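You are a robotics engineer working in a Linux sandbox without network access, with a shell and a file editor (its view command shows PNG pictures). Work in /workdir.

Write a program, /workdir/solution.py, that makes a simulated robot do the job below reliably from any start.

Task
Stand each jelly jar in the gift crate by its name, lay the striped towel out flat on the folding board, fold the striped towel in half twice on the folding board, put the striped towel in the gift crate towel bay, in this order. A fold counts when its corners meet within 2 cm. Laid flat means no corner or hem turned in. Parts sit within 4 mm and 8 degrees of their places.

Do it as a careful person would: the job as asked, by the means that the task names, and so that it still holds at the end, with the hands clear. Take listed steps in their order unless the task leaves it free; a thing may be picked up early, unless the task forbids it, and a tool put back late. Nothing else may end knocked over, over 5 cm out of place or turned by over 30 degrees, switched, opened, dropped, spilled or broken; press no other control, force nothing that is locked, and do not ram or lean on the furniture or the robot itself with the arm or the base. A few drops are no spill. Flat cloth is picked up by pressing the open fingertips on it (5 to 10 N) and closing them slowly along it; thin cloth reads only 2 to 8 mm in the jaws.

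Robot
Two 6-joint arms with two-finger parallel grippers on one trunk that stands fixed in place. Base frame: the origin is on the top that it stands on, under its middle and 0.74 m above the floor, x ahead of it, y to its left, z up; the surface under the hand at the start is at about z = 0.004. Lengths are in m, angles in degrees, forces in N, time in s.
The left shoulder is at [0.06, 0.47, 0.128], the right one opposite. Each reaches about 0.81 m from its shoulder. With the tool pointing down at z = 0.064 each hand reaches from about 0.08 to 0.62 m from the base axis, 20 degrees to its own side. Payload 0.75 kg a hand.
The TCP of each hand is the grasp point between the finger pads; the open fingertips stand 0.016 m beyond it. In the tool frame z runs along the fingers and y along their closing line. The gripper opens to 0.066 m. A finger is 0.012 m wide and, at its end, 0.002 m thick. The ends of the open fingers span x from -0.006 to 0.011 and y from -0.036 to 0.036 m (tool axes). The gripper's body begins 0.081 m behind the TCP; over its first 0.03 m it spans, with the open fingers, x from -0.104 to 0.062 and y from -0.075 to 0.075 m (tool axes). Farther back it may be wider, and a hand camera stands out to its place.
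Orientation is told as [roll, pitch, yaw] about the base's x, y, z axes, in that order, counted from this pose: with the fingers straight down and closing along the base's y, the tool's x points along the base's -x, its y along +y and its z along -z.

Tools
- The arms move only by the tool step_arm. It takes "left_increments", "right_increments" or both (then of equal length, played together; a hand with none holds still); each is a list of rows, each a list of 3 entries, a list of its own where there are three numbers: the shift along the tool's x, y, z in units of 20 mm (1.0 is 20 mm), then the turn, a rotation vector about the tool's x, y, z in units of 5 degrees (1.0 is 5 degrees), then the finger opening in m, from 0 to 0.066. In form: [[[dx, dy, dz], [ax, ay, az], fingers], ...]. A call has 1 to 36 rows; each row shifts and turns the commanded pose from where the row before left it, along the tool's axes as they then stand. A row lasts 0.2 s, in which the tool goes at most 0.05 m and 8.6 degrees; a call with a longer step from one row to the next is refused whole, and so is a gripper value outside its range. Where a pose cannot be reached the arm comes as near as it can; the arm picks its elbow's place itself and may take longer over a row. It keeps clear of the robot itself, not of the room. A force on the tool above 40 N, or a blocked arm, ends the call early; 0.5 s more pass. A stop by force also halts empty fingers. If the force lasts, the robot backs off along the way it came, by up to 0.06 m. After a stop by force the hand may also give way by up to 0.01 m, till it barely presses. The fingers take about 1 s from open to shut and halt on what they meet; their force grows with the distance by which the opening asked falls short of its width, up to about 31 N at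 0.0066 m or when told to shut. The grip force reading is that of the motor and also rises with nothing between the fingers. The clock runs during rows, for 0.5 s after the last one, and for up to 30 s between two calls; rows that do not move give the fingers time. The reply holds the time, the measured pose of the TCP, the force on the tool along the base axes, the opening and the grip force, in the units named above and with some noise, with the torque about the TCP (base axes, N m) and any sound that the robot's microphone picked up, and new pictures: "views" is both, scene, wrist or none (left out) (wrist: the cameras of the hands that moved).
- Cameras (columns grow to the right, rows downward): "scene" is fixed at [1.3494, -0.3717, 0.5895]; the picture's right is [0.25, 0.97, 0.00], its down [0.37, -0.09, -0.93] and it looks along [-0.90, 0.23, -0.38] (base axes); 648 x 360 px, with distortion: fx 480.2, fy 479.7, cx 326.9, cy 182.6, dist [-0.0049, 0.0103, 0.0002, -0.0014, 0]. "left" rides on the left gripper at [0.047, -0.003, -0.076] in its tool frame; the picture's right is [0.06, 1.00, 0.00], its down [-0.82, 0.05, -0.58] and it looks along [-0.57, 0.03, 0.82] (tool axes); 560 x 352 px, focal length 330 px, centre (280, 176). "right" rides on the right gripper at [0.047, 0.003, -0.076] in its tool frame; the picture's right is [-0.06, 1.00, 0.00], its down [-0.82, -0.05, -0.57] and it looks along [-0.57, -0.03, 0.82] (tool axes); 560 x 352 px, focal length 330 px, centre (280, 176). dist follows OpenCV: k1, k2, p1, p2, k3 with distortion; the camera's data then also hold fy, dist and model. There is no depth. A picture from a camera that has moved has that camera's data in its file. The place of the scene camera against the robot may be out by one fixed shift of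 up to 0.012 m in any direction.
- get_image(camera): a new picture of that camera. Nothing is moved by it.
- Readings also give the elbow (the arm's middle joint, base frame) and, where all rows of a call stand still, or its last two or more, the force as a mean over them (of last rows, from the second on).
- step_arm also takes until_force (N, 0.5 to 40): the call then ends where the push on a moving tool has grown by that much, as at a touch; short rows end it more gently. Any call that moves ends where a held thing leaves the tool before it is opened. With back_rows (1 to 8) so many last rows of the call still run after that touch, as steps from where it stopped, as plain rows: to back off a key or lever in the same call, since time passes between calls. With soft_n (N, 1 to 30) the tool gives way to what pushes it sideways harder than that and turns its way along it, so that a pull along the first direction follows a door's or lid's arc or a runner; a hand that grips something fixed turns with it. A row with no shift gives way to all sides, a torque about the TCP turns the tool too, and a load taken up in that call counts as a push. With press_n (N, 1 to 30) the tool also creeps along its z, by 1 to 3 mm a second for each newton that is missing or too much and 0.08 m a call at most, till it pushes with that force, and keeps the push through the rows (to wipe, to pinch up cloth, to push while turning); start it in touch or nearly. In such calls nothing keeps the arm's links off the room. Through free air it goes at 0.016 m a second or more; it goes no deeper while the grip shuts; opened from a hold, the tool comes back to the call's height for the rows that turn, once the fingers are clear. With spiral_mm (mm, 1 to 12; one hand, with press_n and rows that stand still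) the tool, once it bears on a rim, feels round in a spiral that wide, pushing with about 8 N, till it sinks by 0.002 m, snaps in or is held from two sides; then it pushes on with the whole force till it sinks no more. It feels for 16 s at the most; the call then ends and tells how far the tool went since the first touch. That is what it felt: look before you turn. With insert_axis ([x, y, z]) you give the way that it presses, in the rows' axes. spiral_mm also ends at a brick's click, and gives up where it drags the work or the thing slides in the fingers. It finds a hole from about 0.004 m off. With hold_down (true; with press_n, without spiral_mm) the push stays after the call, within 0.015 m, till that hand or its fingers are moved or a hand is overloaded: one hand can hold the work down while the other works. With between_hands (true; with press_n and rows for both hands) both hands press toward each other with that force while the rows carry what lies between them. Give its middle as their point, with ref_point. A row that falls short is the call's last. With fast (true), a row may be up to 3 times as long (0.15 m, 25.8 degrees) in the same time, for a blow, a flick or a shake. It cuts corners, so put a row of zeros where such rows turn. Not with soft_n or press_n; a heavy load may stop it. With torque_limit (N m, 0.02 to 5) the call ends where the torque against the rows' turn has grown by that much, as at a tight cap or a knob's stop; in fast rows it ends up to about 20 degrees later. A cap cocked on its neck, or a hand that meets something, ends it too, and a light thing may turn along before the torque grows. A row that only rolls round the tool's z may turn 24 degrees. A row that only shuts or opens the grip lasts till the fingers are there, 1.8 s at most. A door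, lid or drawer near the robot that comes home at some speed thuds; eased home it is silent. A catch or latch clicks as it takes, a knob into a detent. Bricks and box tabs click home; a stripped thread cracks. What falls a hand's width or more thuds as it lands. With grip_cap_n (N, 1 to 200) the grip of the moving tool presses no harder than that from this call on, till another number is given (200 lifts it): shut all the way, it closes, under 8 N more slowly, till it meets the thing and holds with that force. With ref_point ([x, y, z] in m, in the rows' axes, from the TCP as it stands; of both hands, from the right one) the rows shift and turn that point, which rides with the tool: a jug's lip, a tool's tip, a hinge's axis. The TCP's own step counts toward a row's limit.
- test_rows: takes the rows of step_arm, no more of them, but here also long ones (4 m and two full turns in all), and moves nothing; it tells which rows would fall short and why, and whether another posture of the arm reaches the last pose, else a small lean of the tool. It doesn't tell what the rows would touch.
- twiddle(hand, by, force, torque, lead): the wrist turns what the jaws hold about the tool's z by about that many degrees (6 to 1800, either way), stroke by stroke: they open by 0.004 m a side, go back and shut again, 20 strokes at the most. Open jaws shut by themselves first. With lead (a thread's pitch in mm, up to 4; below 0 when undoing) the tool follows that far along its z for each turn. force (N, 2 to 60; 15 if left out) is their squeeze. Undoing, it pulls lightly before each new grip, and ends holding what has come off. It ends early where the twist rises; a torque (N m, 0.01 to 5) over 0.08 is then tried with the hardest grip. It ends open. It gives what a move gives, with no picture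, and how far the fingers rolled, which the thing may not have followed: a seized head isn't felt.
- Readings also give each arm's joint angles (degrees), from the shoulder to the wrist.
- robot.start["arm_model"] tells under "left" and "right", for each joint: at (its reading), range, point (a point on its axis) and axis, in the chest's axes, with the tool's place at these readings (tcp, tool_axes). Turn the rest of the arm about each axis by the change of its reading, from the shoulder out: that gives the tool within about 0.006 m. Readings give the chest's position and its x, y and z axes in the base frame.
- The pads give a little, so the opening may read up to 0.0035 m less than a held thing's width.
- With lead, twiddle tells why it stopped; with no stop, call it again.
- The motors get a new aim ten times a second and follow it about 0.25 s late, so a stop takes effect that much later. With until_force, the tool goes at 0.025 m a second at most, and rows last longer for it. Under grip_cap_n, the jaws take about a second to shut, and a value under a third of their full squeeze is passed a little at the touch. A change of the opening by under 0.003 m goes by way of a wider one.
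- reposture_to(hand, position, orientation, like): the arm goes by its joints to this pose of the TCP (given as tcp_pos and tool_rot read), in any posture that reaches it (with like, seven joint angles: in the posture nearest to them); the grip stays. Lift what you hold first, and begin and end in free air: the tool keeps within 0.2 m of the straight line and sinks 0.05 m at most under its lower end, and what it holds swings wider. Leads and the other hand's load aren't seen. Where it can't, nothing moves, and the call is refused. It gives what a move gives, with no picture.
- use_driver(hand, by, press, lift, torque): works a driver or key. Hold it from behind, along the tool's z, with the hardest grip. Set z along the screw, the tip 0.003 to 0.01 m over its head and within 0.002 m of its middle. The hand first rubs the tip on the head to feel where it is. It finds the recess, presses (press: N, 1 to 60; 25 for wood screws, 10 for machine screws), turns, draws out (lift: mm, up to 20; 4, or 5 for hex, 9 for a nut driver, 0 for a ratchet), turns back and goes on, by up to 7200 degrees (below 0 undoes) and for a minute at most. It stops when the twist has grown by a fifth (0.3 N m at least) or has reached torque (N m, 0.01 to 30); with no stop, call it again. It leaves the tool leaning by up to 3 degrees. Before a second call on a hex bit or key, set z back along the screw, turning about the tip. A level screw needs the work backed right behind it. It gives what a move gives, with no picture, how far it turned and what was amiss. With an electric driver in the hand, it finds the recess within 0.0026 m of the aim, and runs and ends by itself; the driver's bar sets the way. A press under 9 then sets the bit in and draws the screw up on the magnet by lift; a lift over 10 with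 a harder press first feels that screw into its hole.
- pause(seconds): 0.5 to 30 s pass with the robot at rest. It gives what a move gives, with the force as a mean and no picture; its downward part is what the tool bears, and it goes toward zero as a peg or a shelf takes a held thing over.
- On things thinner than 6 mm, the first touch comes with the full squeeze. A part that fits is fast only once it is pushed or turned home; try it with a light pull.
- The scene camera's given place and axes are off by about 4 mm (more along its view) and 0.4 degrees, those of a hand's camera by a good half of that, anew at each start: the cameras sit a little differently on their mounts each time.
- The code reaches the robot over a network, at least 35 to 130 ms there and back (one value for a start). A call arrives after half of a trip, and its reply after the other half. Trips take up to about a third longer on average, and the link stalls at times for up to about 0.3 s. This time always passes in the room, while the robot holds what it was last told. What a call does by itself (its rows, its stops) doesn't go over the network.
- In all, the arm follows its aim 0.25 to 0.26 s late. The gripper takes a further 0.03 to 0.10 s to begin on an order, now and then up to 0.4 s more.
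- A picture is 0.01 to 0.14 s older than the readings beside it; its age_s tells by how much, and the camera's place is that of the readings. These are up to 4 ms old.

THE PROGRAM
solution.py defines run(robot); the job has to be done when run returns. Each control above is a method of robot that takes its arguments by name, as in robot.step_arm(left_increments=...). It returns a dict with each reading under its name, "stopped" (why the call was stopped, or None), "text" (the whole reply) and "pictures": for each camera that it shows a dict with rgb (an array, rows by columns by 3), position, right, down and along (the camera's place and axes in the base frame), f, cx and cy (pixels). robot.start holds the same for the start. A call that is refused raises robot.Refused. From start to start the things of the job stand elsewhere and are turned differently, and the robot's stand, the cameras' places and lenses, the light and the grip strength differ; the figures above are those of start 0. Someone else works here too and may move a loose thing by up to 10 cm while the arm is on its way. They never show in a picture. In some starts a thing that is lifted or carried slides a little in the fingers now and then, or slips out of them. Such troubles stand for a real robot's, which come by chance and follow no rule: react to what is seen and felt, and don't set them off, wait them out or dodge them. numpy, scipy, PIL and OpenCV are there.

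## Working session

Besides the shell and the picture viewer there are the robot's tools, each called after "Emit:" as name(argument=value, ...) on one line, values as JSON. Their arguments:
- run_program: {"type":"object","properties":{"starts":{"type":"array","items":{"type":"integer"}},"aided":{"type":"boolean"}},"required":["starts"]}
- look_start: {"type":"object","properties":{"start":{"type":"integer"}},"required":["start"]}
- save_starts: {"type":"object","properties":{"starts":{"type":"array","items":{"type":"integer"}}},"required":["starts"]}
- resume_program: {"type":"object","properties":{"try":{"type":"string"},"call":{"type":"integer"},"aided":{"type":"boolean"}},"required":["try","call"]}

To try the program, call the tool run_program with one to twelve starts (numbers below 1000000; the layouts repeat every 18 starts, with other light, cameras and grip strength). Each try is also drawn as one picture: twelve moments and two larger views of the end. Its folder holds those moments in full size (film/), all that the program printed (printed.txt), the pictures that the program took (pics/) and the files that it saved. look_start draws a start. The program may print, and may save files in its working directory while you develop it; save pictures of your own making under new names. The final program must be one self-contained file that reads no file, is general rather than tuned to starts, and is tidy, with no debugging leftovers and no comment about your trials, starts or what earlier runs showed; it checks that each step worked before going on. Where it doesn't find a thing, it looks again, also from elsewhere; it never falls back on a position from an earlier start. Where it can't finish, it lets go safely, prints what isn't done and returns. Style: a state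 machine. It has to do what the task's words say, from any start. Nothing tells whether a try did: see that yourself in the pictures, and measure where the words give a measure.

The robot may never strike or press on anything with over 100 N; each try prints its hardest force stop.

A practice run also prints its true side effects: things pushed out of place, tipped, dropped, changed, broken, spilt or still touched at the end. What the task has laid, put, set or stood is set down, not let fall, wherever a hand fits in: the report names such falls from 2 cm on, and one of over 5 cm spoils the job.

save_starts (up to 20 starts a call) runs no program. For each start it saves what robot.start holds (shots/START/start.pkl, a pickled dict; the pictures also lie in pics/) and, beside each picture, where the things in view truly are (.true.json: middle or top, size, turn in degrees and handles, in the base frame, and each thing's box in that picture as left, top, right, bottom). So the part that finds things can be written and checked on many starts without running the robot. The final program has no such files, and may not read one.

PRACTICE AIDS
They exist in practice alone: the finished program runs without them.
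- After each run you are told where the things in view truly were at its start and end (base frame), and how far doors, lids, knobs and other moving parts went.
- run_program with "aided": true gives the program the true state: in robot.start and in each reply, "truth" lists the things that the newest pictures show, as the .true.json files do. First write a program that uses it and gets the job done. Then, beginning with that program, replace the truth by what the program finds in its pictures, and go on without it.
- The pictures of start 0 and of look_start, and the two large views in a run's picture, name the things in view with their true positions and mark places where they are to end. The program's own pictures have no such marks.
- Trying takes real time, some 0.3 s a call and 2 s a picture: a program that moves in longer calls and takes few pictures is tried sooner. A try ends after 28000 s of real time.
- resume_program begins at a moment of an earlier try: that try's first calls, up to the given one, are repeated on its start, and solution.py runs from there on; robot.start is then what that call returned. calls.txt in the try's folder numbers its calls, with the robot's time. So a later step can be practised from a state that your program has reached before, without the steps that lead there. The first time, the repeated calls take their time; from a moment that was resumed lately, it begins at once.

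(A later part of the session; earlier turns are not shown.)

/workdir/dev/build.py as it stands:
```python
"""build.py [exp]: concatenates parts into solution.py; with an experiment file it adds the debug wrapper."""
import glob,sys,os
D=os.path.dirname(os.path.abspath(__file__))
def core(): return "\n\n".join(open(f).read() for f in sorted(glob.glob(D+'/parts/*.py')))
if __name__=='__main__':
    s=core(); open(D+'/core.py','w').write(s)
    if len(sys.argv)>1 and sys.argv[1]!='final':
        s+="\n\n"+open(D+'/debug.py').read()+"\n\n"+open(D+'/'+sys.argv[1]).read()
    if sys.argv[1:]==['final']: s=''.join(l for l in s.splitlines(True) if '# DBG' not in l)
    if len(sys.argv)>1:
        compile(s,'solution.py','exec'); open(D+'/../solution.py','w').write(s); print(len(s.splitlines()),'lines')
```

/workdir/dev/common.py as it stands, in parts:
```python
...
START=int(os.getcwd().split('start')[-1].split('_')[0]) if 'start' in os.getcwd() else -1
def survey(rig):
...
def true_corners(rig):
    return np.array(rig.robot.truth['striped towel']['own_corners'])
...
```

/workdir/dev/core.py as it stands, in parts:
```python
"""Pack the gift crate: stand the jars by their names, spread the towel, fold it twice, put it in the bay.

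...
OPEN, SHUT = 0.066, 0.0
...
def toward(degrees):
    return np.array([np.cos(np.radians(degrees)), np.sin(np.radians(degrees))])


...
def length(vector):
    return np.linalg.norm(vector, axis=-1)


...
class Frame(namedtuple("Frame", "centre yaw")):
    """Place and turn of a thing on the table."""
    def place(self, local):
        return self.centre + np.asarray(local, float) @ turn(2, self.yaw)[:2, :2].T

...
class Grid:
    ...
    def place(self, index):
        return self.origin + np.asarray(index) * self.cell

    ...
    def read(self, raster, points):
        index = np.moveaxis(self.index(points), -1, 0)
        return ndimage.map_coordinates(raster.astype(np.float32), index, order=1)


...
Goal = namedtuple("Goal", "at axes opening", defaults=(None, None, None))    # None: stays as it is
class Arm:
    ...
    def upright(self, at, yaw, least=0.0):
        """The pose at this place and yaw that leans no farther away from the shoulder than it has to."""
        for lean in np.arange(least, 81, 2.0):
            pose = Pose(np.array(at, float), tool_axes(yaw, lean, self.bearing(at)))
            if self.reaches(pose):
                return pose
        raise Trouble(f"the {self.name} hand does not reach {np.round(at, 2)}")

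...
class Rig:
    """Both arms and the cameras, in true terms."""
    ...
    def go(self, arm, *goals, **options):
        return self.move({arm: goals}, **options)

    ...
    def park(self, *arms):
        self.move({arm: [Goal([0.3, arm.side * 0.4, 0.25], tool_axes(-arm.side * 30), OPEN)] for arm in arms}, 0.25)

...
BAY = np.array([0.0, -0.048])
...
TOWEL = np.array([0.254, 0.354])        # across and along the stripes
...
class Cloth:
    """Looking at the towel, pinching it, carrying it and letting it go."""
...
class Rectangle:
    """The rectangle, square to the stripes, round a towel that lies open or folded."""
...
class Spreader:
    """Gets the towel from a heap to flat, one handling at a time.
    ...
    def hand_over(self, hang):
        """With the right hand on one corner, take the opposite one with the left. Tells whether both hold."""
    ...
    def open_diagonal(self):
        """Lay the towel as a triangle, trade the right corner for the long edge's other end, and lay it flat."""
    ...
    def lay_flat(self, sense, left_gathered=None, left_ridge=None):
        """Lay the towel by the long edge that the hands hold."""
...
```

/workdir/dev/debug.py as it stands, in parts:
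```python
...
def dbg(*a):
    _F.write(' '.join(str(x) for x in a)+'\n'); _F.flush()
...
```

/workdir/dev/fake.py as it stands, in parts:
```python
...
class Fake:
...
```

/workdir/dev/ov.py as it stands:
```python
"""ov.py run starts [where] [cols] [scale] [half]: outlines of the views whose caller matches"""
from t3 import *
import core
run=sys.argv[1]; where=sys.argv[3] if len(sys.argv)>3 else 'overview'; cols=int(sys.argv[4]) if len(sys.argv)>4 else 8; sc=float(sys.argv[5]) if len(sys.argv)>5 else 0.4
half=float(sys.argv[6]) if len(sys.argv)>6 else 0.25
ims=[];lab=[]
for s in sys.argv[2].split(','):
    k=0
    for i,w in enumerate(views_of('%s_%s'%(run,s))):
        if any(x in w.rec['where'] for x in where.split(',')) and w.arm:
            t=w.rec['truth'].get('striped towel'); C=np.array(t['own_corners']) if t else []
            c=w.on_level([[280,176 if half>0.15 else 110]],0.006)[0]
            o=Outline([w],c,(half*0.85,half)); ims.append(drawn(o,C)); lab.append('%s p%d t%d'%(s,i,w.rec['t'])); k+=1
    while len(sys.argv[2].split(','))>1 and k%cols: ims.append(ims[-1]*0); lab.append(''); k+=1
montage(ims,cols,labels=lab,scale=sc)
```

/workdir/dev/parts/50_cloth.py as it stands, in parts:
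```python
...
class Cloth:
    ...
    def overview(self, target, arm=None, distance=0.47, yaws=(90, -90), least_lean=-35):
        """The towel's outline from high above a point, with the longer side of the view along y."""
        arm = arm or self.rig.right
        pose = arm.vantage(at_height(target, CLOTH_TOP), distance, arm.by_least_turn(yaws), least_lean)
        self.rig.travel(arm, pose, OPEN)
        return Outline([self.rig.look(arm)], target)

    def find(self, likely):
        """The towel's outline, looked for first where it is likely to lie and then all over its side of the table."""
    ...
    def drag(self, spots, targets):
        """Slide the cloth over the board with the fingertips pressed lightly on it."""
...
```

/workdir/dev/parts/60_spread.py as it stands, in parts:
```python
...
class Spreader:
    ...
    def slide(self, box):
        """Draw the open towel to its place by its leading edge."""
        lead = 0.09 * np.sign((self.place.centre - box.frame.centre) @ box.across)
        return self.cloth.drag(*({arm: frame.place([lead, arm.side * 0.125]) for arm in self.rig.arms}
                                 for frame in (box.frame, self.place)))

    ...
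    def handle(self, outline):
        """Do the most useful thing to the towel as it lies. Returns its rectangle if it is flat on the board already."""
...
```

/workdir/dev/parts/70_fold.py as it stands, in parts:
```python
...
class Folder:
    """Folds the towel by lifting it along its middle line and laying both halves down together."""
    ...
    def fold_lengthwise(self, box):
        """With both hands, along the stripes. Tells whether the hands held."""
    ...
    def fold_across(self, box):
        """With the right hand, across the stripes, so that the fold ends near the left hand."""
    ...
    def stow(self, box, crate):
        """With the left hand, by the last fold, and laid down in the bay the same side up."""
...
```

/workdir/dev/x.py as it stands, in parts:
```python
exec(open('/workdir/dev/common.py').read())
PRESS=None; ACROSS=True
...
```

View /workdir/tmp/m.png

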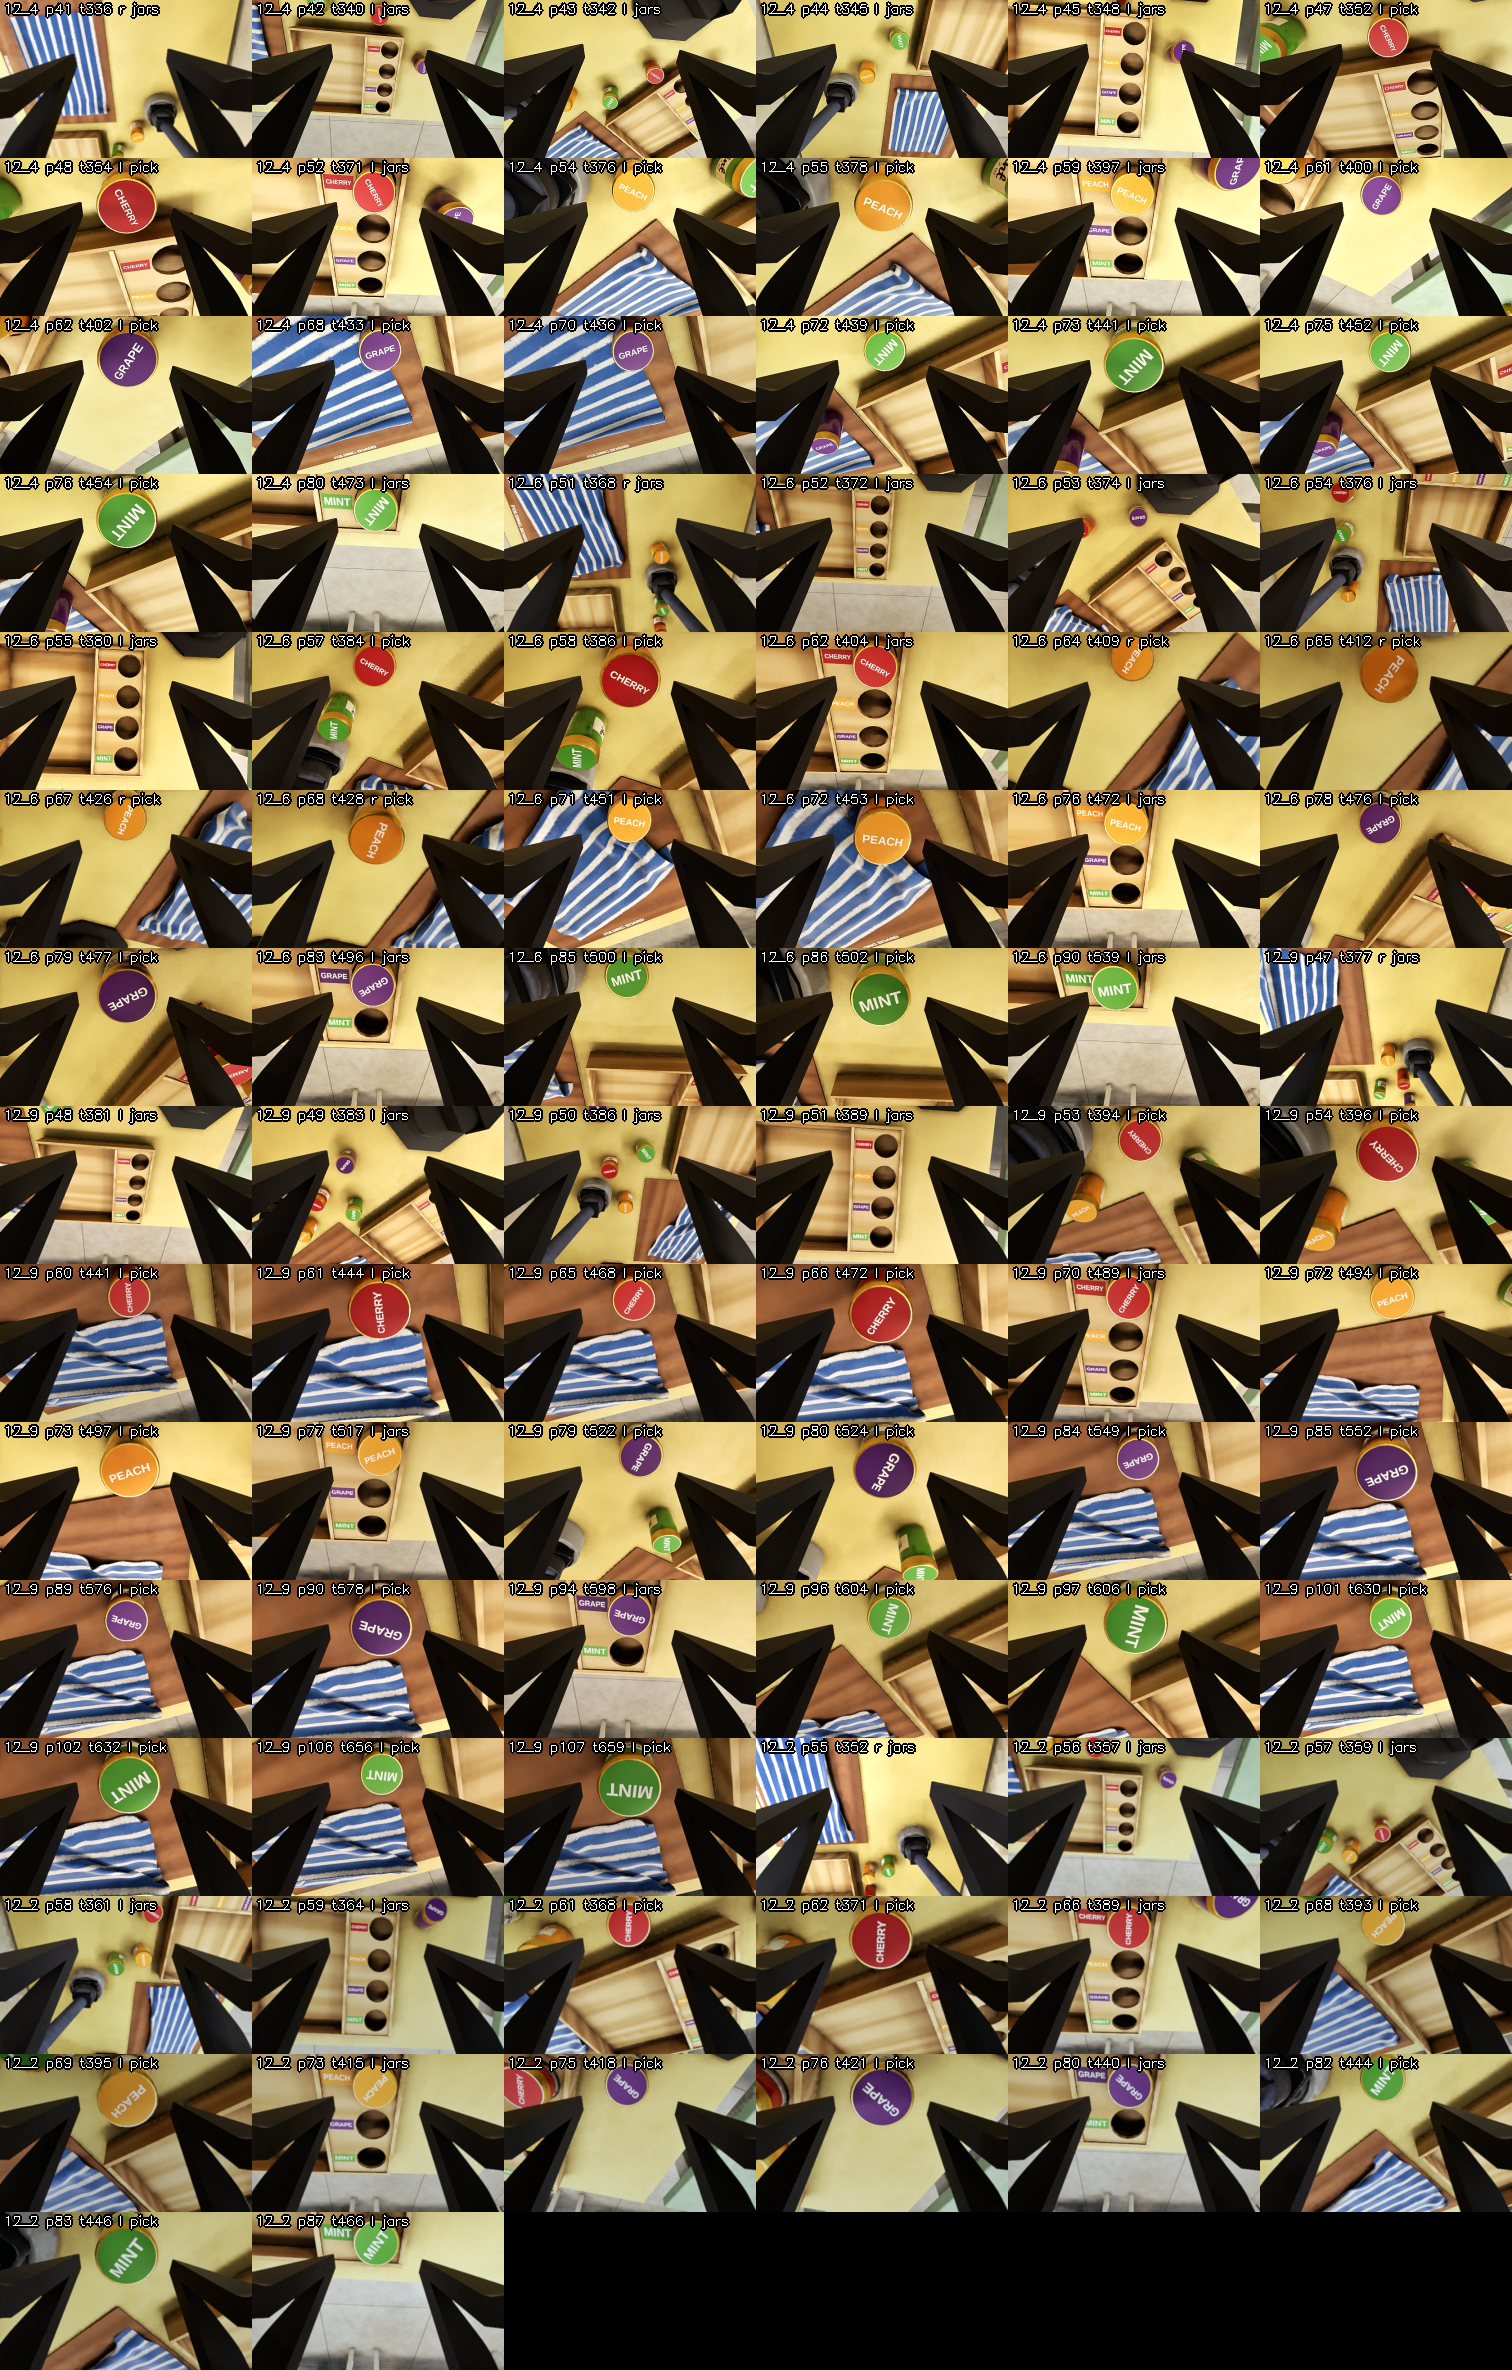

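```bash
cd /workdir/dev
cat > t7.py <<'E'
import core,sys,types; from core import *; from fake import Fake
core.dbg=lambda *a:None; core.st=core.pairs=lambda r:''
def Box(c,size,yaw=0.):
    b=Rectangle.__new__(Rectangle); b.frame=Frame(np.array(c),yaw); b.size=np.array(size); b.across,b.along=toward(yaw),toward(yaw+90); return b
for c in[(0.31,-0.145),(0.31,-0.195),(0.26,-0.195),(0.31,-0.045)]:
  for sense,lean in((1,0),(-1,30)):
    f=Fake(core); rig=Rig(f); L,R=rig.arms; board=Frame(np.array(c),0.); cloth=Cloth(rig,board); f.verbose='v' in sys.argv
    for a in rig.arms: a.fingers=np.zeros((352,560),bool)
    rig.park(L,R); F=Folder(cloth); F.SENSE,F.LEAN=sense,lean; S=Spreader(cloth); c=np.array(c); out=[]
    cloth.facing={L:0,R:0}; 
    for a in rig.arms: a.opening=SHUT
    out.append(S.lay_flat(sense)); out.append(S.slide(Box(c+[0.06*sense,0.01],TOWEL)))
    t=f.t; out.append(F.fold_lengthwise(Box(c+[0,0.008],TOWEL))); rig.park(L); out.append(round(f.t-t)); t=f.t
    out.append(F.fold_across(Box([0.29 if sense>0 else 0.24,c[1]+0.008],[0.127,0.354]))); rig.park(R); out.append(round(f.t-t)); t=f.t
    out.append(F.stow(Box([0.25,min(c[1]+0.15,0.02)+0.03-0.088],[0.127,0.177]),Frame(c+[0.035,0.385],0.))); out.append(round(f.t-t))
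    for h in(0.26,0.39):
        R.opening=SHUT; rig.go(R,Goal(*R.upright([0.29,-0.42,0.455],90),SHUT)); rig.park(L); cloth.facing={L:0,R:0}; S.hand_over(h)
    L.opening=SHUT; S.open_diagonal()
    print(c,sense,out)
E
python build.py; python t7.py 2>&1 | tail -40
```

```text
[ 0.31  -0.145] 1 [True, True, True, 32, True, 34, True, 29]
[ 0.31  -0.145] -1 [True, True, True, 32, True, 34, True, 29]
[ 0.31  -0.195] 1 [True, True, True, 32, True, 34, True, 30]
[ 0.31  -0.195] -1 [True, True, True, 32, True, 33, True, 30]
[ 0.26  -0.195] 1 [True, True, True, 32, True, 34, True, 30]
[ 0.26  -0.195] -1 [True, True, True, 33, True, 33, True, 30]
[ 0.31  -0.045] 1 [True, True, True, 31, True, 35, True, 30]
[ 0.31  -0.045] -1 [True, True, True, 31, True, 35, True, 30]
```

```bash
cd /workdir/dev
cat >> common.py <<'E'
def pairs(rig):
    t=rig.robot.truth.get('striped towel')
    if not t: return ''
    C=true_corners(rig); d=lambda a,b:'%d-%d %s'%(a,b,((C[a]-C[b])*1e3).round().astype(int).tolist())
    return ' '.join(d(a,b) for a,b in((0,1),(3,2),(0,3),(1,2)))+' spread %.0f open %.2f top %.0f c0 %s'%(1e3*max(length(a-b) for a in C for b in C),t['lies_open'],1e3*t['top_z'],C[0].tolist())
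def st(a): p=a.pose; return 'tilt %.2f z %.1f Fz %.1f Tx %.2f xy %s w %.1f'%(np.degrees(np.arcsin(p.axes[2,1])),p.at[2]*1e3,a.force[2],a.twist,p.at[:2].round(4),a.width*1e3)
def TRUE(rig,f):
    t=rig.robot.truth.get(f+' jelly jar'); return t and (t['centre'],t['tilt'],t['foot_top_z'])
E
cat > e8.py <<'E'
exec(open('/workdir/dev/common.py').read())
def note(rig,name,o):
    b=Rectangle(o); dbg('RESULT',name,pairs(rig),'| size',b.size,'gaps',b.gaps.round(3),'yaw %.1f'%b.frame.yaw,b.frame.centre); return b
@harness
def run(robot):
    rig=Rig(robot); board=survey(rig); L,R=rig.arms; cloth=Cloth(rig,board); S=Spreader(cloth); F=Folder(cloth)
    k=START//18+START%18
    F.SENSE,F.LEAN=((1,0),(-1,30))[k%2]; F.INSET=(0.028,0.052)[k//2%2]; F.PRESS=(None,4)[k%3==0]
    dbg('VARIANT',F.SENSE,F.INSET,F.PRESS)
    crate=Frame(np.array(robot.truth['gift crate']['centre'][:2]),robot.truth['gift crate']['yaw']-90)
    likely=board.place([0.05,-0.29])
    def clear():
        if L.goal.at[1]<0.35: rig.park(L)
    while robot.t<400:
        clear(); o=cloth.find(likely); likely=board.centre
        box=S.handle(o)
        if not box: continue
        print('flat at',robot.t); note(rig,'flat',o)
        if not F.fold_lengthwise(box): continue
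        clear(); box=note(rig,'fold1',cloth.overview(board.place([-0.03,0.01])))
        if box.size[0]>0.16 or box.size[1]<0.33 or not F.fold_across(box): continue
        box=note(rig,'fold2',cloth.overview(np.array([0.25,min(board.centre[1]+0.09,-0.04)]),distance=0.34))
        if box.size[0]>0.16 or box.size[1]>0.22: continue
        rig.park(R)
        if not F.stow(box,crate): continue
        bay=crate.place(BAY); note(rig,'stow',cloth.overview(bay,L,0.34,(-90,)))
        cloth.drag({L:bay+[-0.02,0]},{L:bay+[-0.045,0]}); note(rig,'dragged',cloth.overview(bay,L,0.34,(-90,)))
        print(pairs(rig)); break
    rig.park(L,R)
E
python build.py e8.py
```

```text
1513 lines
```

Emit:
run_program(starts=[0,1,2,3,4,5,6,7,9,11,12,13], aided=true)

```text
start 0: the program ran to its end; ended at 446 s after 263 calls; force stops 2, the hardest at 40 N; side effects: gift towel is still touched; picture: runs/020_start0/film.png
truly, at the start (base frame, m): cherry jelly jar middle [0.158, 0.366, 0.032], turned 126.0 degrees; peach jelly jar middle [0.076, 0.221, 0.032], turned 45.0 degrees; grape jelly jar middle [0.002, 0.319, 0.032], turned 115.0 degrees; mint jelly jar middle [0.161, 0.205, 0.032], turned 68.0 degrees; striped towel middle [0.313, -0.366, 0.02], its own corners [[0.209, -0.391, 0.017], [0.257, -0.363, 0.001], [0.318, -0.275, 0.009], [0.277, -0.421, 0.001]], 23% lying open; folding board top [0.31, -0.095, 0.004], turned 90.0 degrees; gift crate towel bay top [0.345, 0.242, 0.006], turned 90.0 degrees; gift crate middle [0.345, 0.29, 0.021], turned 90.0 degrees
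truly, at the end (base frame, m): cherry jelly jar middle [0.158, 0.366, 0.032], turned 126.0 degrees; peach jelly jar middle [0.076, 0.221, 0.032], turned 45.0 degrees; grape jelly jar middle [0.002, 0.319, 0.032], turned 115.0 degrees; mint jelly jar middle [0.161, 0.205, 0.032], turned 68.0 degrees; striped towel middle [0.306, -0.375, 0.073], its own corners [[0.234, -0.309, 0.001], [0.263, -0.283, 0.024], [0.386, -0.429, 0.04], [0.351, -0.423, 0.251]], 22% lying open; folding board top [0.31, -0.095, 0.004], turned 90.0 degrees; gift crate towel bay top [0.345, 0.242, 0.006], turned 90.0 degrees; gift crate middle [0.345, 0.29, 0.021], turned 90.0 degrees

start 1: the program ran to its end; ended at 465 s after 268 calls; force stops 0; side effects: none; picture: runs/020_start1/film.png
truly, at the start (base frame, m): cherry jelly jar middle [0.156, 0.361, 0.032], turned -122.0 degrees; peach jelly jar middle [0.065, 0.113, 0.032], turned 1.0 degrees; grape jelly jar middle [0.068, 0.33, 0.032], turned -34.0 degrees; mint jelly jar middle [0.078, 0.176, 0.032], turned 83.0 degrees; striped towel middle [0.429, -0.373, 0.018], its own corners [[0.314, -0.39, 0.015], [0.369, -0.368, 0.001], [0.492, -0.298, 0.001], [0.475, -0.414, 0.045]], 26% lying open; folding board top [0.31, -0.095, 0.004], turned 90.0 degrees; gift crate towel bay top [0.345, 0.242, 0.006], turned 90.0 degrees; gift crate middle [0.345, 0.29, 0.021], turned 90.0 degrees
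truly, at the end (base frame, m): cherry jelly jar middle [0.156, 0.361, 0.032], turned -122.0 degrees; peach jelly jar middle [0.065, 0.113, 0.032], turned 1.0 degrees; grape jelly jar middle [0.068, 0.33, 0.032], turned -34.0 degrees; mint jelly jar middle [0.078, 0.176, 0.032], turned 83.0 degrees; striped towel middle [0.347, -0.032, 0.014], its own corners [[0.242, 0.048, 0.005], [0.397, 0.074, 0.008], [0.237, -0.06, 0.005], [0.405, -0.196, 0.022]], 41% lying open; folding board top [0.31, -0.095, 0.004], turned 90.0 degrees; gift crate towel bay top [0.345, 0.242, 0.006], turned 90.0 degrees; gift crate middle [0.345, 0.29, 0.021], turned 90.0 degrees

start 2: the program ran to its end; ended at 414 s after 236 calls; force stops 0; side effects: none; picture: runs/020_start2/film.png
truly, at the start (base frame, m): cherry jelly jar middle [0.16, 0.224, 0.032], turned 153.0 degrees; peach jelly jar middle [0.153, 0.114, 0.032], turned -76.0 degrees; grape jelly jar middle [0.217, 0.399, 0.032], turned -114.0 degrees; mint jelly jar middle [0.085, 0.084, 0.032], turned 101.0 degrees; striped towel middle [0.349, -0.545, 0.017], its own corners [[0.235, -0.59, 0.01], [0.293, -0.526, 0.001], [0.381, -0.439, 0.001], [0.393, -0.586, 0.041]], 30% lying open; folding board top [0.31, -0.195, 0.004], turned 90.0 degrees; gift crate towel bay top [0.345, 0.142, 0.006], turned 90.0 degrees; gift crate middle [0.345, 0.19, 0.021], turned 90.0 degrees
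truly, at the end (base frame, m): cherry jelly jar middle [0.16, 0.224, 0.032], turned 153.0 degrees; peach jelly jar middle [0.153, 0.114, 0.032], turned -76.0 degrees; grape jelly jar middle [0.217, 0.399, 0.032], turned -114.0 degrees; mint jelly jar middle [0.085, 0.084, 0.032], turned 101.0 degrees; striped towel middle [0.29, -0.193, 0.007], its own corners [[0.175, -0.024, 0.005], [0.409, -0.019, 0.011], [0.415, -0.366, 0.007], [0.224, -0.37, 0.005]], 87% lying open; folding board top [0.31, -0.195, 0.004], turned 90.0 degrees; gift crate towel bay top [0.345, 0.142, 0.006], turned 90.0 degrees; gift crate middle [0.345, 0.19, 0.021], turned 90.0 degrees

start 3: the program ran to its end; ended at 417 s after 251 calls; force stops 0; side effects: none; picture: runs/020_start3/film.png
truly, at the start (base frame, m): cherry jelly jar middle [0.149, 0.227, 0.032], turned 176.0 degrees; peach jelly jar middle [0.031, 0.119, 0.032], turned 179.0 degrees; grape jelly jar middle [0.039, 0.273, 0.032], turned 152.0 degrees; mint jelly jar middle [0.108, 0.044, 0.032], turned -102.0 degrees; striped towel middle [0.331, -0.417, 0.018], its own corners [[0.224, -0.436, 0.021], [0.273, -0.385, 0.001], [0.388, -0.351, 0.001], [0.367, -0.468, 0.042]], 26% lying open; folding board top [0.31, -0.145, 0.004], turned 90.0 degrees; gift crate towel bay top [0.345, 0.192, 0.006], turned 90.0 degrees; gift crate middle [0.345, 0.24, 0.021], turned 90.0 degrees
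truly, at the end (base frame, m): cherry jelly jar middle [0.149, 0.227, 0.032], turned 176.0 degrees; peach jelly jar middle [0.031, 0.119, 0.032], turned 179.0 degrees; grape jelly jar middle [0.039, 0.273, 0.032], turned 152.0 degrees; mint jelly jar middle [0.093, 0.045, 0.032], turned -107.0 degrees; striped towel middle [0.356, -0.135, 0.007], its own corners [[0.246, 0.046, 0.012], [0.456, 0.032, 0.007], [0.432, -0.312, 0.006], [0.226, -0.307, 0.006]], 87% lying open; folding board top [0.31, -0.145, 0.004], turned 90.0 degrees; gift crate towel bay top [0.345, 0.192, 0.006], turned 90.0 degrees; gift crate middle [0.345, 0.24, 0.021], turned 90.0 degrees

start 4: the program ran to its end; ended at 417 s after 224 calls; force stops 0; side effects: none; picture: runs/020_start4/film.png
truly, at the start (base frame, m): cherry jelly jar middle [0.167, 0.317, 0.032], turned 14.0 degrees; peach jelly jar middle [0.077, 0.075, 0.032], turned 22.0 degrees; grape jelly jar middle [0.284, 0.449, 0.032], turned -174.0 degrees; mint jelly jar middle [0.152, 0.177, 0.032], turned -70.0 degrees; striped towel middle [0.357, -0.492, 0.019], its own corners [[0.241, -0.507, 0.004], [0.3, -0.461, 0.001], [0.442, -0.417, 0.001], [0.325, -0.533, 0.007]], 24% lying open; folding board top [0.31, -0.145, 0.004], turned 90.0 degrees; gift crate towel bay top [0.345, 0.192, 0.006], turned 90.0 degrees; gift crate middle [0.345, 0.24, 0.021], turned 90.0 degrees
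truly, at the end (base frame, m): cherry jelly jar middle [0.167, 0.317, 0.032], turned 14.0 degrees; peach jelly jar middle [0.077, 0.075, 0.032], turned 22.0 degrees; grape jelly jar middle [0.284, 0.449, 0.032], turned -174.0 degrees; mint jelly jar middle [0.152, 0.177, 0.032], turned -70.0 degrees; striped towel middle [0.321, -0.09, 0.012], its own corners [[0.386, 0.077, 0.022], [0.215, 0.004, 0.005], [0.395, -0.229, 0.028], [0.195, -0.18, 0.006]], 47% lying open; folding board top [0.31, -0.145, 0.004], turned 90.0 degrees; gift crate towel bay top [0.345, 0.192, 0.006], turned 90.0 degrees; gift crate middle [0.345, 0.24, 0.021], turned 90.0 degrees

start 5: the program ran to its end; ended at 436 s after 246 calls; force stops 0; side effects: none; picture: runs/020_start5/film.png
truly, at the start (base frame, m): cherry jelly jar middle [0.167, 0.081, 0.032], turned -29.0 degrees; peach jelly jar middle [0.063, -0.129, 0.032], turned -46.0 degrees; grape jelly jar middle [0.127, 0.276, 0.032], turned 72.0 degrees; mint jelly jar middle [0.085, 0.074, 0.032], turned 36.0 degrees; striped towel middle [0.307, -0.465, 0.023], its own corners [[0.215, -0.511, 0.003], [0.257, -0.456, 0.003], [0.384, -0.395, 0.007], [0.27, -0.48, 0.046]], 21% lying open; folding board top [0.31, -0.195, 0.004], turned 90.0 degrees; gift crate towel bay top [0.345, 0.142, 0.006], turned 90.0 degrees; gift crate middle [0.345, 0.19, 0.021], turned 90.0 degrees
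truly, at the end (base frame, m): cherry jelly jar middle [0.167, 0.081, 0.032], turned -29.0 degrees; peach jelly jar middle [0.063, -0.129, 0.032], turned -46.0 degrees; grape jelly jar middle [0.127, 0.276, 0.032], turned 72.0 degrees; mint jelly jar middle [0.085, 0.074, 0.032], turned 36.0 degrees; striped towel middle [0.263, -0.183, 0.008], its own corners [[0.179, -0.357, 0.005], [0.384, -0.358, 0.005], [0.383, -0.007, 0.005], [0.134, -0.012, 0.005]], 88% lying open; folding board top [0.31, -0.195, 0.004], turned 90.0 degrees; gift crate towel bay top [0.345, 0.142, 0.006], turned 90.0 degrees; gift crate middle [0.345, 0.19, 0.021], turned 90.0 degrees

start 6: the program ran to its end; ended at 413 s after 241 calls; force stops 0; side effects: none; picture: runs/020_start6/film.png
truly, at the start (base frame, m): cherry jelly jar middle [0.002, 0.207, 0.032], turned 1.0 degrees; peach jelly jar middle [0.006, -0.094, 0.032], turned -90.0 degrees; grape jelly jar middle [0.071, 0.326, 0.032], turned -125.0 degrees; mint jelly jar middle [-0.002, 0.106, 0.032], turned 110.0 degrees; striped towel middle [0.358, -0.448, 0.02], its own corners [[0.266, -0.511, 0.003], [0.271, -0.437, 0.011], [0.416, -0.343, 0.005], [0.338, -0.448, 0.035]], 22% lying open; folding board top [0.26, -0.195, 0.004], turned 90.0 degrees; gift crate towel bay top [0.295, 0.142, 0.006], turned 90.0 degrees; gift crate middle [0.295, 0.19, 0.021], turned 90.0 degrees
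truly, at the end (base frame, m): cherry jelly jar middle [0.002, 0.207, 0.032], turned 1.0 degrees; peach jelly jar middle [0.006, -0.094, 0.032], turned -90.0 degrees; grape jelly jar middle [0.071, 0.326, 0.032], turned -125.0 degrees; mint jelly jar middle [-0.002, 0.106, 0.032], turned 110.0 degrees; striped towel middle [0.264, -0.134, 0.015], its own corners [[0.271, -0.27, 0.006], [0.225, -0.215, 0.005], [0.204, -0.206, 0.005], [0.229, -0.135, 0.005]], 30% lying open; folding board top [0.26, -0.195, 0.004], turned 90.0 degrees; gift crate towel bay top [0.295, 0.142, 0.006], turned 90.0 degrees; gift crate middle [0.295, 0.19, 0.021], turned 90.0 degrees
flat at 327.5

start 7: the program ran to its end; ended at 412 s after 234 calls; force stops 0; side effects: none; picture: runs/020_start7/film.png
truly, at the start (base frame, m): cherry jelly jar middle [0.06, 0.251, 0.032], turned 95.0 degrees; peach jelly jar middle [0.053, 0.175, 0.032], turned -159.0 degrees; grape jelly jar middle [0.224, 0.447, 0.032], turned 153.0 degrees; mint jelly jar middle [0.103, 0.047, 0.032], turned 24.0 degrees; striped towel middle [0.4, -0.412, 0.02], its own corners [[0.287, -0.41, 0.011], [0.337, -0.403, 0.001], [0.423, -0.338, 0.009], [0.361, -0.43, 0.012]], 22% lying open; folding board top [0.31, -0.145, 0.004], turned 90.0 degrees; gift crate towel bay top [0.345, 0.192, 0.006], turned 90.0 degrees; gift crate middle [0.345, 0.24, 0.021], turned 90.0 degrees
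truly, at the end (base frame, m): cherry jelly jar middle [0.06, 0.251, 0.032], turned 95.0 degrees; peach jelly jar middle [0.053, 0.175, 0.032], turned -159.0 degrees; grape jelly jar middle [0.224, 0.447, 0.032], turned 153.0 degrees; mint jelly jar middle [0.089, 0.049, 0.032], turned 22.0 degrees; striped towel middle [0.29, -0.144, 0.006], its own corners [[0.416, -0.314, 0.014], [0.192, -0.29, 0.009], [0.213, 0.032, 0.005], [0.39, 0.016, 0.005]], 86% lying open; folding board top [0.31, -0.145, 0.004], turned 90.0 degrees; gift crate towel bay top [0.345, 0.192, 0.006], turned 90.0 degrees; gift crate middle [0.345, 0.24, 0.021], turned 90.0 degrees

start 9: the program ran to its end; ended at 432 s after 246 calls; force stops 2, the hardest at 40 N; side effects: none; picture: runs/020_start9/film.png
truly, at the start (base frame, m): cherry jelly jar middle [0.047, 0.101, 0.032], turned -165.0 degrees; peach jelly jar middle [0.095, -0.012, 0.032], turned 97.0 degrees; grape jelly jar middle [0.023, 0.236, 0.032], turned -84.0 degrees; mint jelly jar middle [0.135, 0.153, 0.032], turned -49.0 degrees; striped towel middle [0.383, -0.441, 0.019], its own corners [[0.288, -0.491, 0.005], [0.297, -0.42, 0.009], [0.428, -0.351, 0.001], [0.362, -0.478, 0.027]], 23% lying open; folding board top [0.31, -0.145, 0.004], turned 90.0 degrees; gift crate towel bay top [0.345, 0.192, 0.006], turned 90.0 degrees; gift crate middle [0.345, 0.24, 0.021], turned 90.0 degrees
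truly, at the end (base frame, m): cherry jelly jar middle [0.047, 0.101, 0.032], turned -165.0 degrees; peach jelly jar middle [0.094, -0.002, 0.032], turned 105.0 degrees; grape jelly jar middle [0.023, 0.236, 0.032], turned -84.0 degrees; mint jelly jar middle [0.135, 0.153, 0.032], turned -49.0 degrees; striped towel middle [0.257, -0.123, 0.008], its own corners [[0.154, -0.298, 0.005], [0.385, -0.291, 0.005], [0.363, 0.06, 0.005], [0.136, 0.016, 0.007]], 85% lying open; folding board top [0.31, -0.145, 0.004], turned 90.0 degrees; gift crate middle [0.345, 0.24, 0.021], turned 90.0 degrees

start 11: the program ran to its end; ended at 532 s after 292 calls; force stops 0; side effects: none; picture: runs/020_start11/film.png
truly, at the start (base frame, m): cherry jelly jar middle [0.015, 0.235, 0.032], turned 152.0 degrees; peach jelly jar middle [0.153, 0.11, 0.032], turned -51.0 degrees; grape jelly jar middle [0.081, 0.314, 0.032], turned 58.0 degrees; mint jelly jar middle [0.139, 0.228, 0.032], turned 98.0 degrees; striped towel middle [0.398, -0.468, 0.018], its own corners [[0.317, -0.56, 0.001], [0.326, -0.5, 0.001], [0.388, -0.358, 0.004], [0.419, -0.487, 0.025]], 28% lying open; folding board top [0.31, -0.145, 0.004], turned 90.0 degrees; gift crate towel bay top [0.345, 0.192, 0.006], turned 90.0 degrees; gift crate middle [0.345, 0.24, 0.021], turned 90.0 degrees
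truly, at the end (base frame, m): cherry jelly jar middle [0.015, 0.235, 0.032], turned 152.0 degrees; peach jelly jar middle [0.153, 0.11, 0.032], turned -51.0 degrees; grape jelly jar middle [0.081, 0.314, 0.032], turned 58.0 degrees; mint jelly jar middle [0.139, 0.228, 0.032], turned 98.0 degrees; striped towel middle [0.222, -0.057, 0.018], its own corners [[0.308, -0.068, 0.005], [0.201, -0.242, 0.021], [0.209, 0.051, 0.031], [0.305, 0.041, 0.027]], 33% lying open; folding board top [0.31, -0.145, 0.004], turned 90.0 degrees; gift crate middle [0.345, 0.24, 0.021], turned 90.0 degrees

start 12: the program ran to its end; ended at 474 s after 248 calls; force stops 2, the hardest at 42 N; side effects: none; picture: runs/020_start12/film.png
truly, at the start (base frame, m): cherry jelly jar middle [-0.005, 0.258, 0.032], turned 72.0 degrees; peach jelly jar middle [0.08, 0.143, 0.032], turned -74.0 degrees; grape jelly jar middle [0.248, 0.533, 0.032], turned -174.0 degrees; mint jelly jar middle [0.142, 0.256, 0.032], turned 111.0 degrees; striped towel middle [0.352, -0.379, 0.019], its own corners [[0.297, -0.479, 0.011], [0.288, -0.414, 0.001], [0.342, -0.29, 0.001], [0.341, -0.42, 0.012]], 24% lying open; folding board top [0.31, -0.045, 0.004], turned 90.0 degrees; gift crate towel bay top [0.345, 0.292, 0.006], turned 90.0 degrees; gift crate middle [0.345, 0.34, 0.021], turned 90.0 degrees
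truly, at the end (base frame, m): cherry jelly jar middle [-0.005, 0.258, 0.032], turned 72.0 degrees; peach jelly jar middle [0.08, 0.143, 0.032], turned -74.0 degrees; grape jelly jar middle [0.248, 0.533, 0.032], turned -174.0 degrees; mint jelly jar middle [0.142, 0.256, 0.032], turned 111.0 degrees; striped towel middle [0.369, -0.018, 0.018], its own corners [[0.389, -0.134, 0.032], [0.231, -0.044, 0.015], [0.407, -0.081, 0.011], [0.385, 0.107, 0.007]], 27% lying open; gift crate towel bay top [0.345, 0.292, 0.006], turned 90.0 degrees; gift crate middle [0.345, 0.34, 0.021], turned 90.0 degrees

start 13: the program ran to its end; ended at 467 s after 268 calls; force stops 0; side effects: none; picture: runs/020_start13/film.png
truly, at the start (base frame, m): cherry jelly jar middle [0.115, 0.282, 0.032], turned -61.0 degrees; peach jelly jar middle [0.088, 0.086, 0.032], turned -48.0 degrees; grape jelly jar middle [0.006, 0.294, 0.032], turned -96.0 degrees; mint jelly jar middle [0.001, 0.177, 0.032], turned 33.0 degrees; striped towel middle [0.38, -0.492, 0.019], its own corners [[0.273, -0.545, 0.001], [0.286, -0.478, 0.009], [0.435, -0.397, 0.001], [0.359, -0.513, 0.022]], 25% lying open; folding board top [0.31, -0.145, 0.004], turned 90.0 degrees; gift crate towel bay top [0.345, 0.192, 0.006], turned 90.0 degrees; gift crate middle [0.345, 0.24, 0.021], turned 90.0 degrees
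truly, at the end (base frame, m): cherry jelly jar middle [0.115, 0.282, 0.032], turned -61.0 degrees; peach jelly jar middle [0.088, 0.086, 0.032], turned -48.0 degrees; grape jelly jar middle [0.006, 0.294, 0.032], turned -96.0 degrees; mint jelly jar middle [0.001, 0.177, 0.032], turned 33.0 degrees; striped towel middle [0.344, -0.079, 0.016], its own corners [[0.395, -0.247, 0.018], [0.289, -0.114, 0.007], [0.368, 0.035, 0.013], [0.301, 0.041, 0.005]], 32% lying open; gift crate middle [0.345, 0.24, 0.021], turned 90.0 degrees
```

```bash
cd /workdir/runs; for d in 020_start*; do echo "== $d: $(grep -E '^(HANDLE|HANG|OPEN|APEX|STRETCH|RESULT)' $d/dbg.txt | awk '{ if($1=="HANDLE") printf " | A%s", $2; else if ($1=="HANG") printf " h%.2f",$2; else if($1=="APEX") printf " apex%s",($NF=="None"?"0":""); else if($1=="STRETCH") printf " s%.2f",$(NF-2); else if($1=="RESULT") printf " %s",$2; else printf " O"}') $(grep 'real time' $d/dbg.txt)"; done; grep -hE "^(RESULT|UP|DOWN|LOOSE|IRONED|WIDTHS|VARIANT)" 020_start6/dbg.txt | cut -c1-230; cd ../dev; python ov.py 20 2,3,5,6,7,9 'overview<find' 10 0.3
```

```text
== 020_start0:  | A0.2 h0.37 s0.23 | A0.38 h0.37 s0.23 | A0.43 h0.00 | A0.45 h0.36 s0.23 | A0.4 h0.36 s0.23 | A0.09 h0.26 real time 1388
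== 020_start1:  | A0.26 h0.31 s0.23 | A0.49 h0.39 s0.23 | A0.32 h0.39 s0.23 | A0.37 h0.36 s0.23 | A0.43 h0.31 s0.23 | A0.41 h0.38 s0.23 real time 1406
== 020_start11:  | A0.28 h0.34 s0.23 | A0.43 h0.39 s0.23 | A0.44 h0.29 s0.23 | A0.33 h0.39 s0.23 | A0.4 h0.39 | A0.56 h0.39 s0.23 real time 1685
== 020_start12:  | A0.23 h0.27 s0.23 | A0.36 h0.35 s0.24 | A0.37 h0.00 | A0.38 h0.26 s0.23 | A0.42 h0.31 s0.23 | A0.34 h0.26 s0.23 real time 1437
== 020_start13:  | A0.25 h0.35 s0.23 | A0.25 h0.35 s0.23 | A0.34 h0.37 s0.23 | A0.39 h0.32 s0.23 | A0.44 h0.35 s0.23 | A0.46 h0.37 s0.23 real time 1491
== 020_start2:  | A0.29 h0.39 s0.36 apex | A0.91 O | A0.97 O | A0.98 O | A0.88 O | A0.92 O | A0.88 O | A0.9 O | A0.89 O | A0.93 O | A0.89 O real time 874
== 020_start3:  | A0.25 h0.30 s0.31 apex | A0.87 O | A0.89 O | A0.88 O | A0.94 O | A0.87 O | A0.91 O | A0.88 O | A0.92 O | A0.88 O | A0.92 O real time 969
== 020_start4:  | A0.23 h0.34 s0.23 | A0.48 h0.32 s0.23 | A0.39 h0.37 s0.23 | A0.49 h0.37 s0.23 | A0.39 h0.34 s0.23 real time 1289
== 020_start5:  | A0.2 h0.36 s0.33 apex0 | A0.37 h0.33 s0.36 apex0 | A0.53 h0.38 s0.36 apex | A0.81 O | A0.95 O | A0.88 O | A0.96 O real time 1227
== 020_start6:  | A0.21 h0.37 s0.36 apex | A0.37 h0.35 s0.36 apex | A0.76 O | A0.88 O | A0.95 O flat fold1 fold2 real time 1186
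== 020_start7:  | A0.21 h0.26 s0.24 | A0.34 h0.38 s0.36 apex | A0.89 O | A0.97 O | A0.83 O | A0.87 O | A0.87 O | A0.9 O | A0.83 O real time 1128
== 020_start9:  | A0.23 h0.26 | A0.31 h0.37 | A0.21 h0.30 s0.28 | A0.41 h0.33 s0.32 apex | A0.8 O | A0.86 O | A0.9 O real time 1244
VARIANT 1 0.052 4
RESULT flat 0-1 [249, 2, -7] 3-2 [255, 11, 0] 0-3 [5, -348, 0] 1-2 [11, -339, 7] spread 427 open 0.95 top 29 c0 [0.372, -0.361, 0.005] | size [0.2494 0.3471] gaps [0.002 0.005 0.007 0.007] yaw 1.3 [ 0.2462 -0.1912]
WIDTHS [0.0025, 0.0022]
UP 0-1 [0, -12, 40] 3-2 [3, -17, -9] 0-3 [-15, -347, 16] 1-2 [-12, -352, -33] spread 364 open 0.16 top 157 c0 [0.147, -0.369, 0.062]
DOWN 0-1 [46, -4, -7] 3-2 [21, -12, 1] 0-3 [35, -347, -1] 1-2 [10, -355, 7] spread 363 open 0.51 top 29 c0 [0.245, -0.366, 0.005]
LOOSE 0-1 [46, -5, -5] 3-2 [21, -12, 1] 0-3 [38, -348, -1] 1-2 [13, -355, 5] spread 365 open 0.53 top 39 c0 [0.247, -0.368, 0.005]
IRONED 0-1 [42, -3, -6] 3-2 [22, -11, 1] 0-3 [39, -348, -1] 1-2 [19, -356, 6] spread 364 open 0.55 top 21 c0 [0.248, -0.368, 0.005]
RESULT fold1 0-1 [42, -3, -5] 3-2 [22, -11, 1] 0-3 [39, -348, -1] 1-2 [19, -356, 5] spread 364 open 0.55 top 21 c0 [0.248, -0.368, 0.005] | size [0.1447 0.3546] gaps [0.01  0.005 0.016 0.008] yaw 3.3 [ 0.2608 -0.1862]
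WIDTHS 0.0022
UP 0-1 [25, -24, -14] 3-2 [17, 106, -13] 0-3 [23, -133, 0] 1-2 [15, -3, 1] spread 135 open 0.13 top 201 c0 [0.256, -0.299, 0.005]
DOWN 0-1 [45, -56, 0] 3-2 [25, 72, 0] 0-3 [41, -136, 1] 1-2 [21, -8, 1] spread 142 open 0.29 top 39 c0 [0.27, -0.27, 0.006]
LOOSE 0-1 [46, -55, 1] 3-2 [25, 71, 0] 0-3 [42, -135, 1] 1-2 [21, -9, 0] spread 141 open 0.30 top 39 c0 [0.271, -0.27, 0.006]
IRONED 0-1 [45, -55, 1] 3-2 [25, 71, 0] 0-3 [41, -135, 2] 1-2 [21, -9, 1] spread 141 open 0.30 top 39 c0 [0.27, -0.27, 0.007]
RESULT fold2 0-1 [46, -55, 1] 3-2 [25, 71, 0] 0-3 [42, -135, 1] 1-2 [21, -9, 0] spread 141 open 0.30 top 39 c0 [0.271, -0.27, 0.006] | size [0.184  0.2161] gaps [0.091 0.077 0.196 0.045] yaw -24.5 [ 0.2416 -0.14  ]
```

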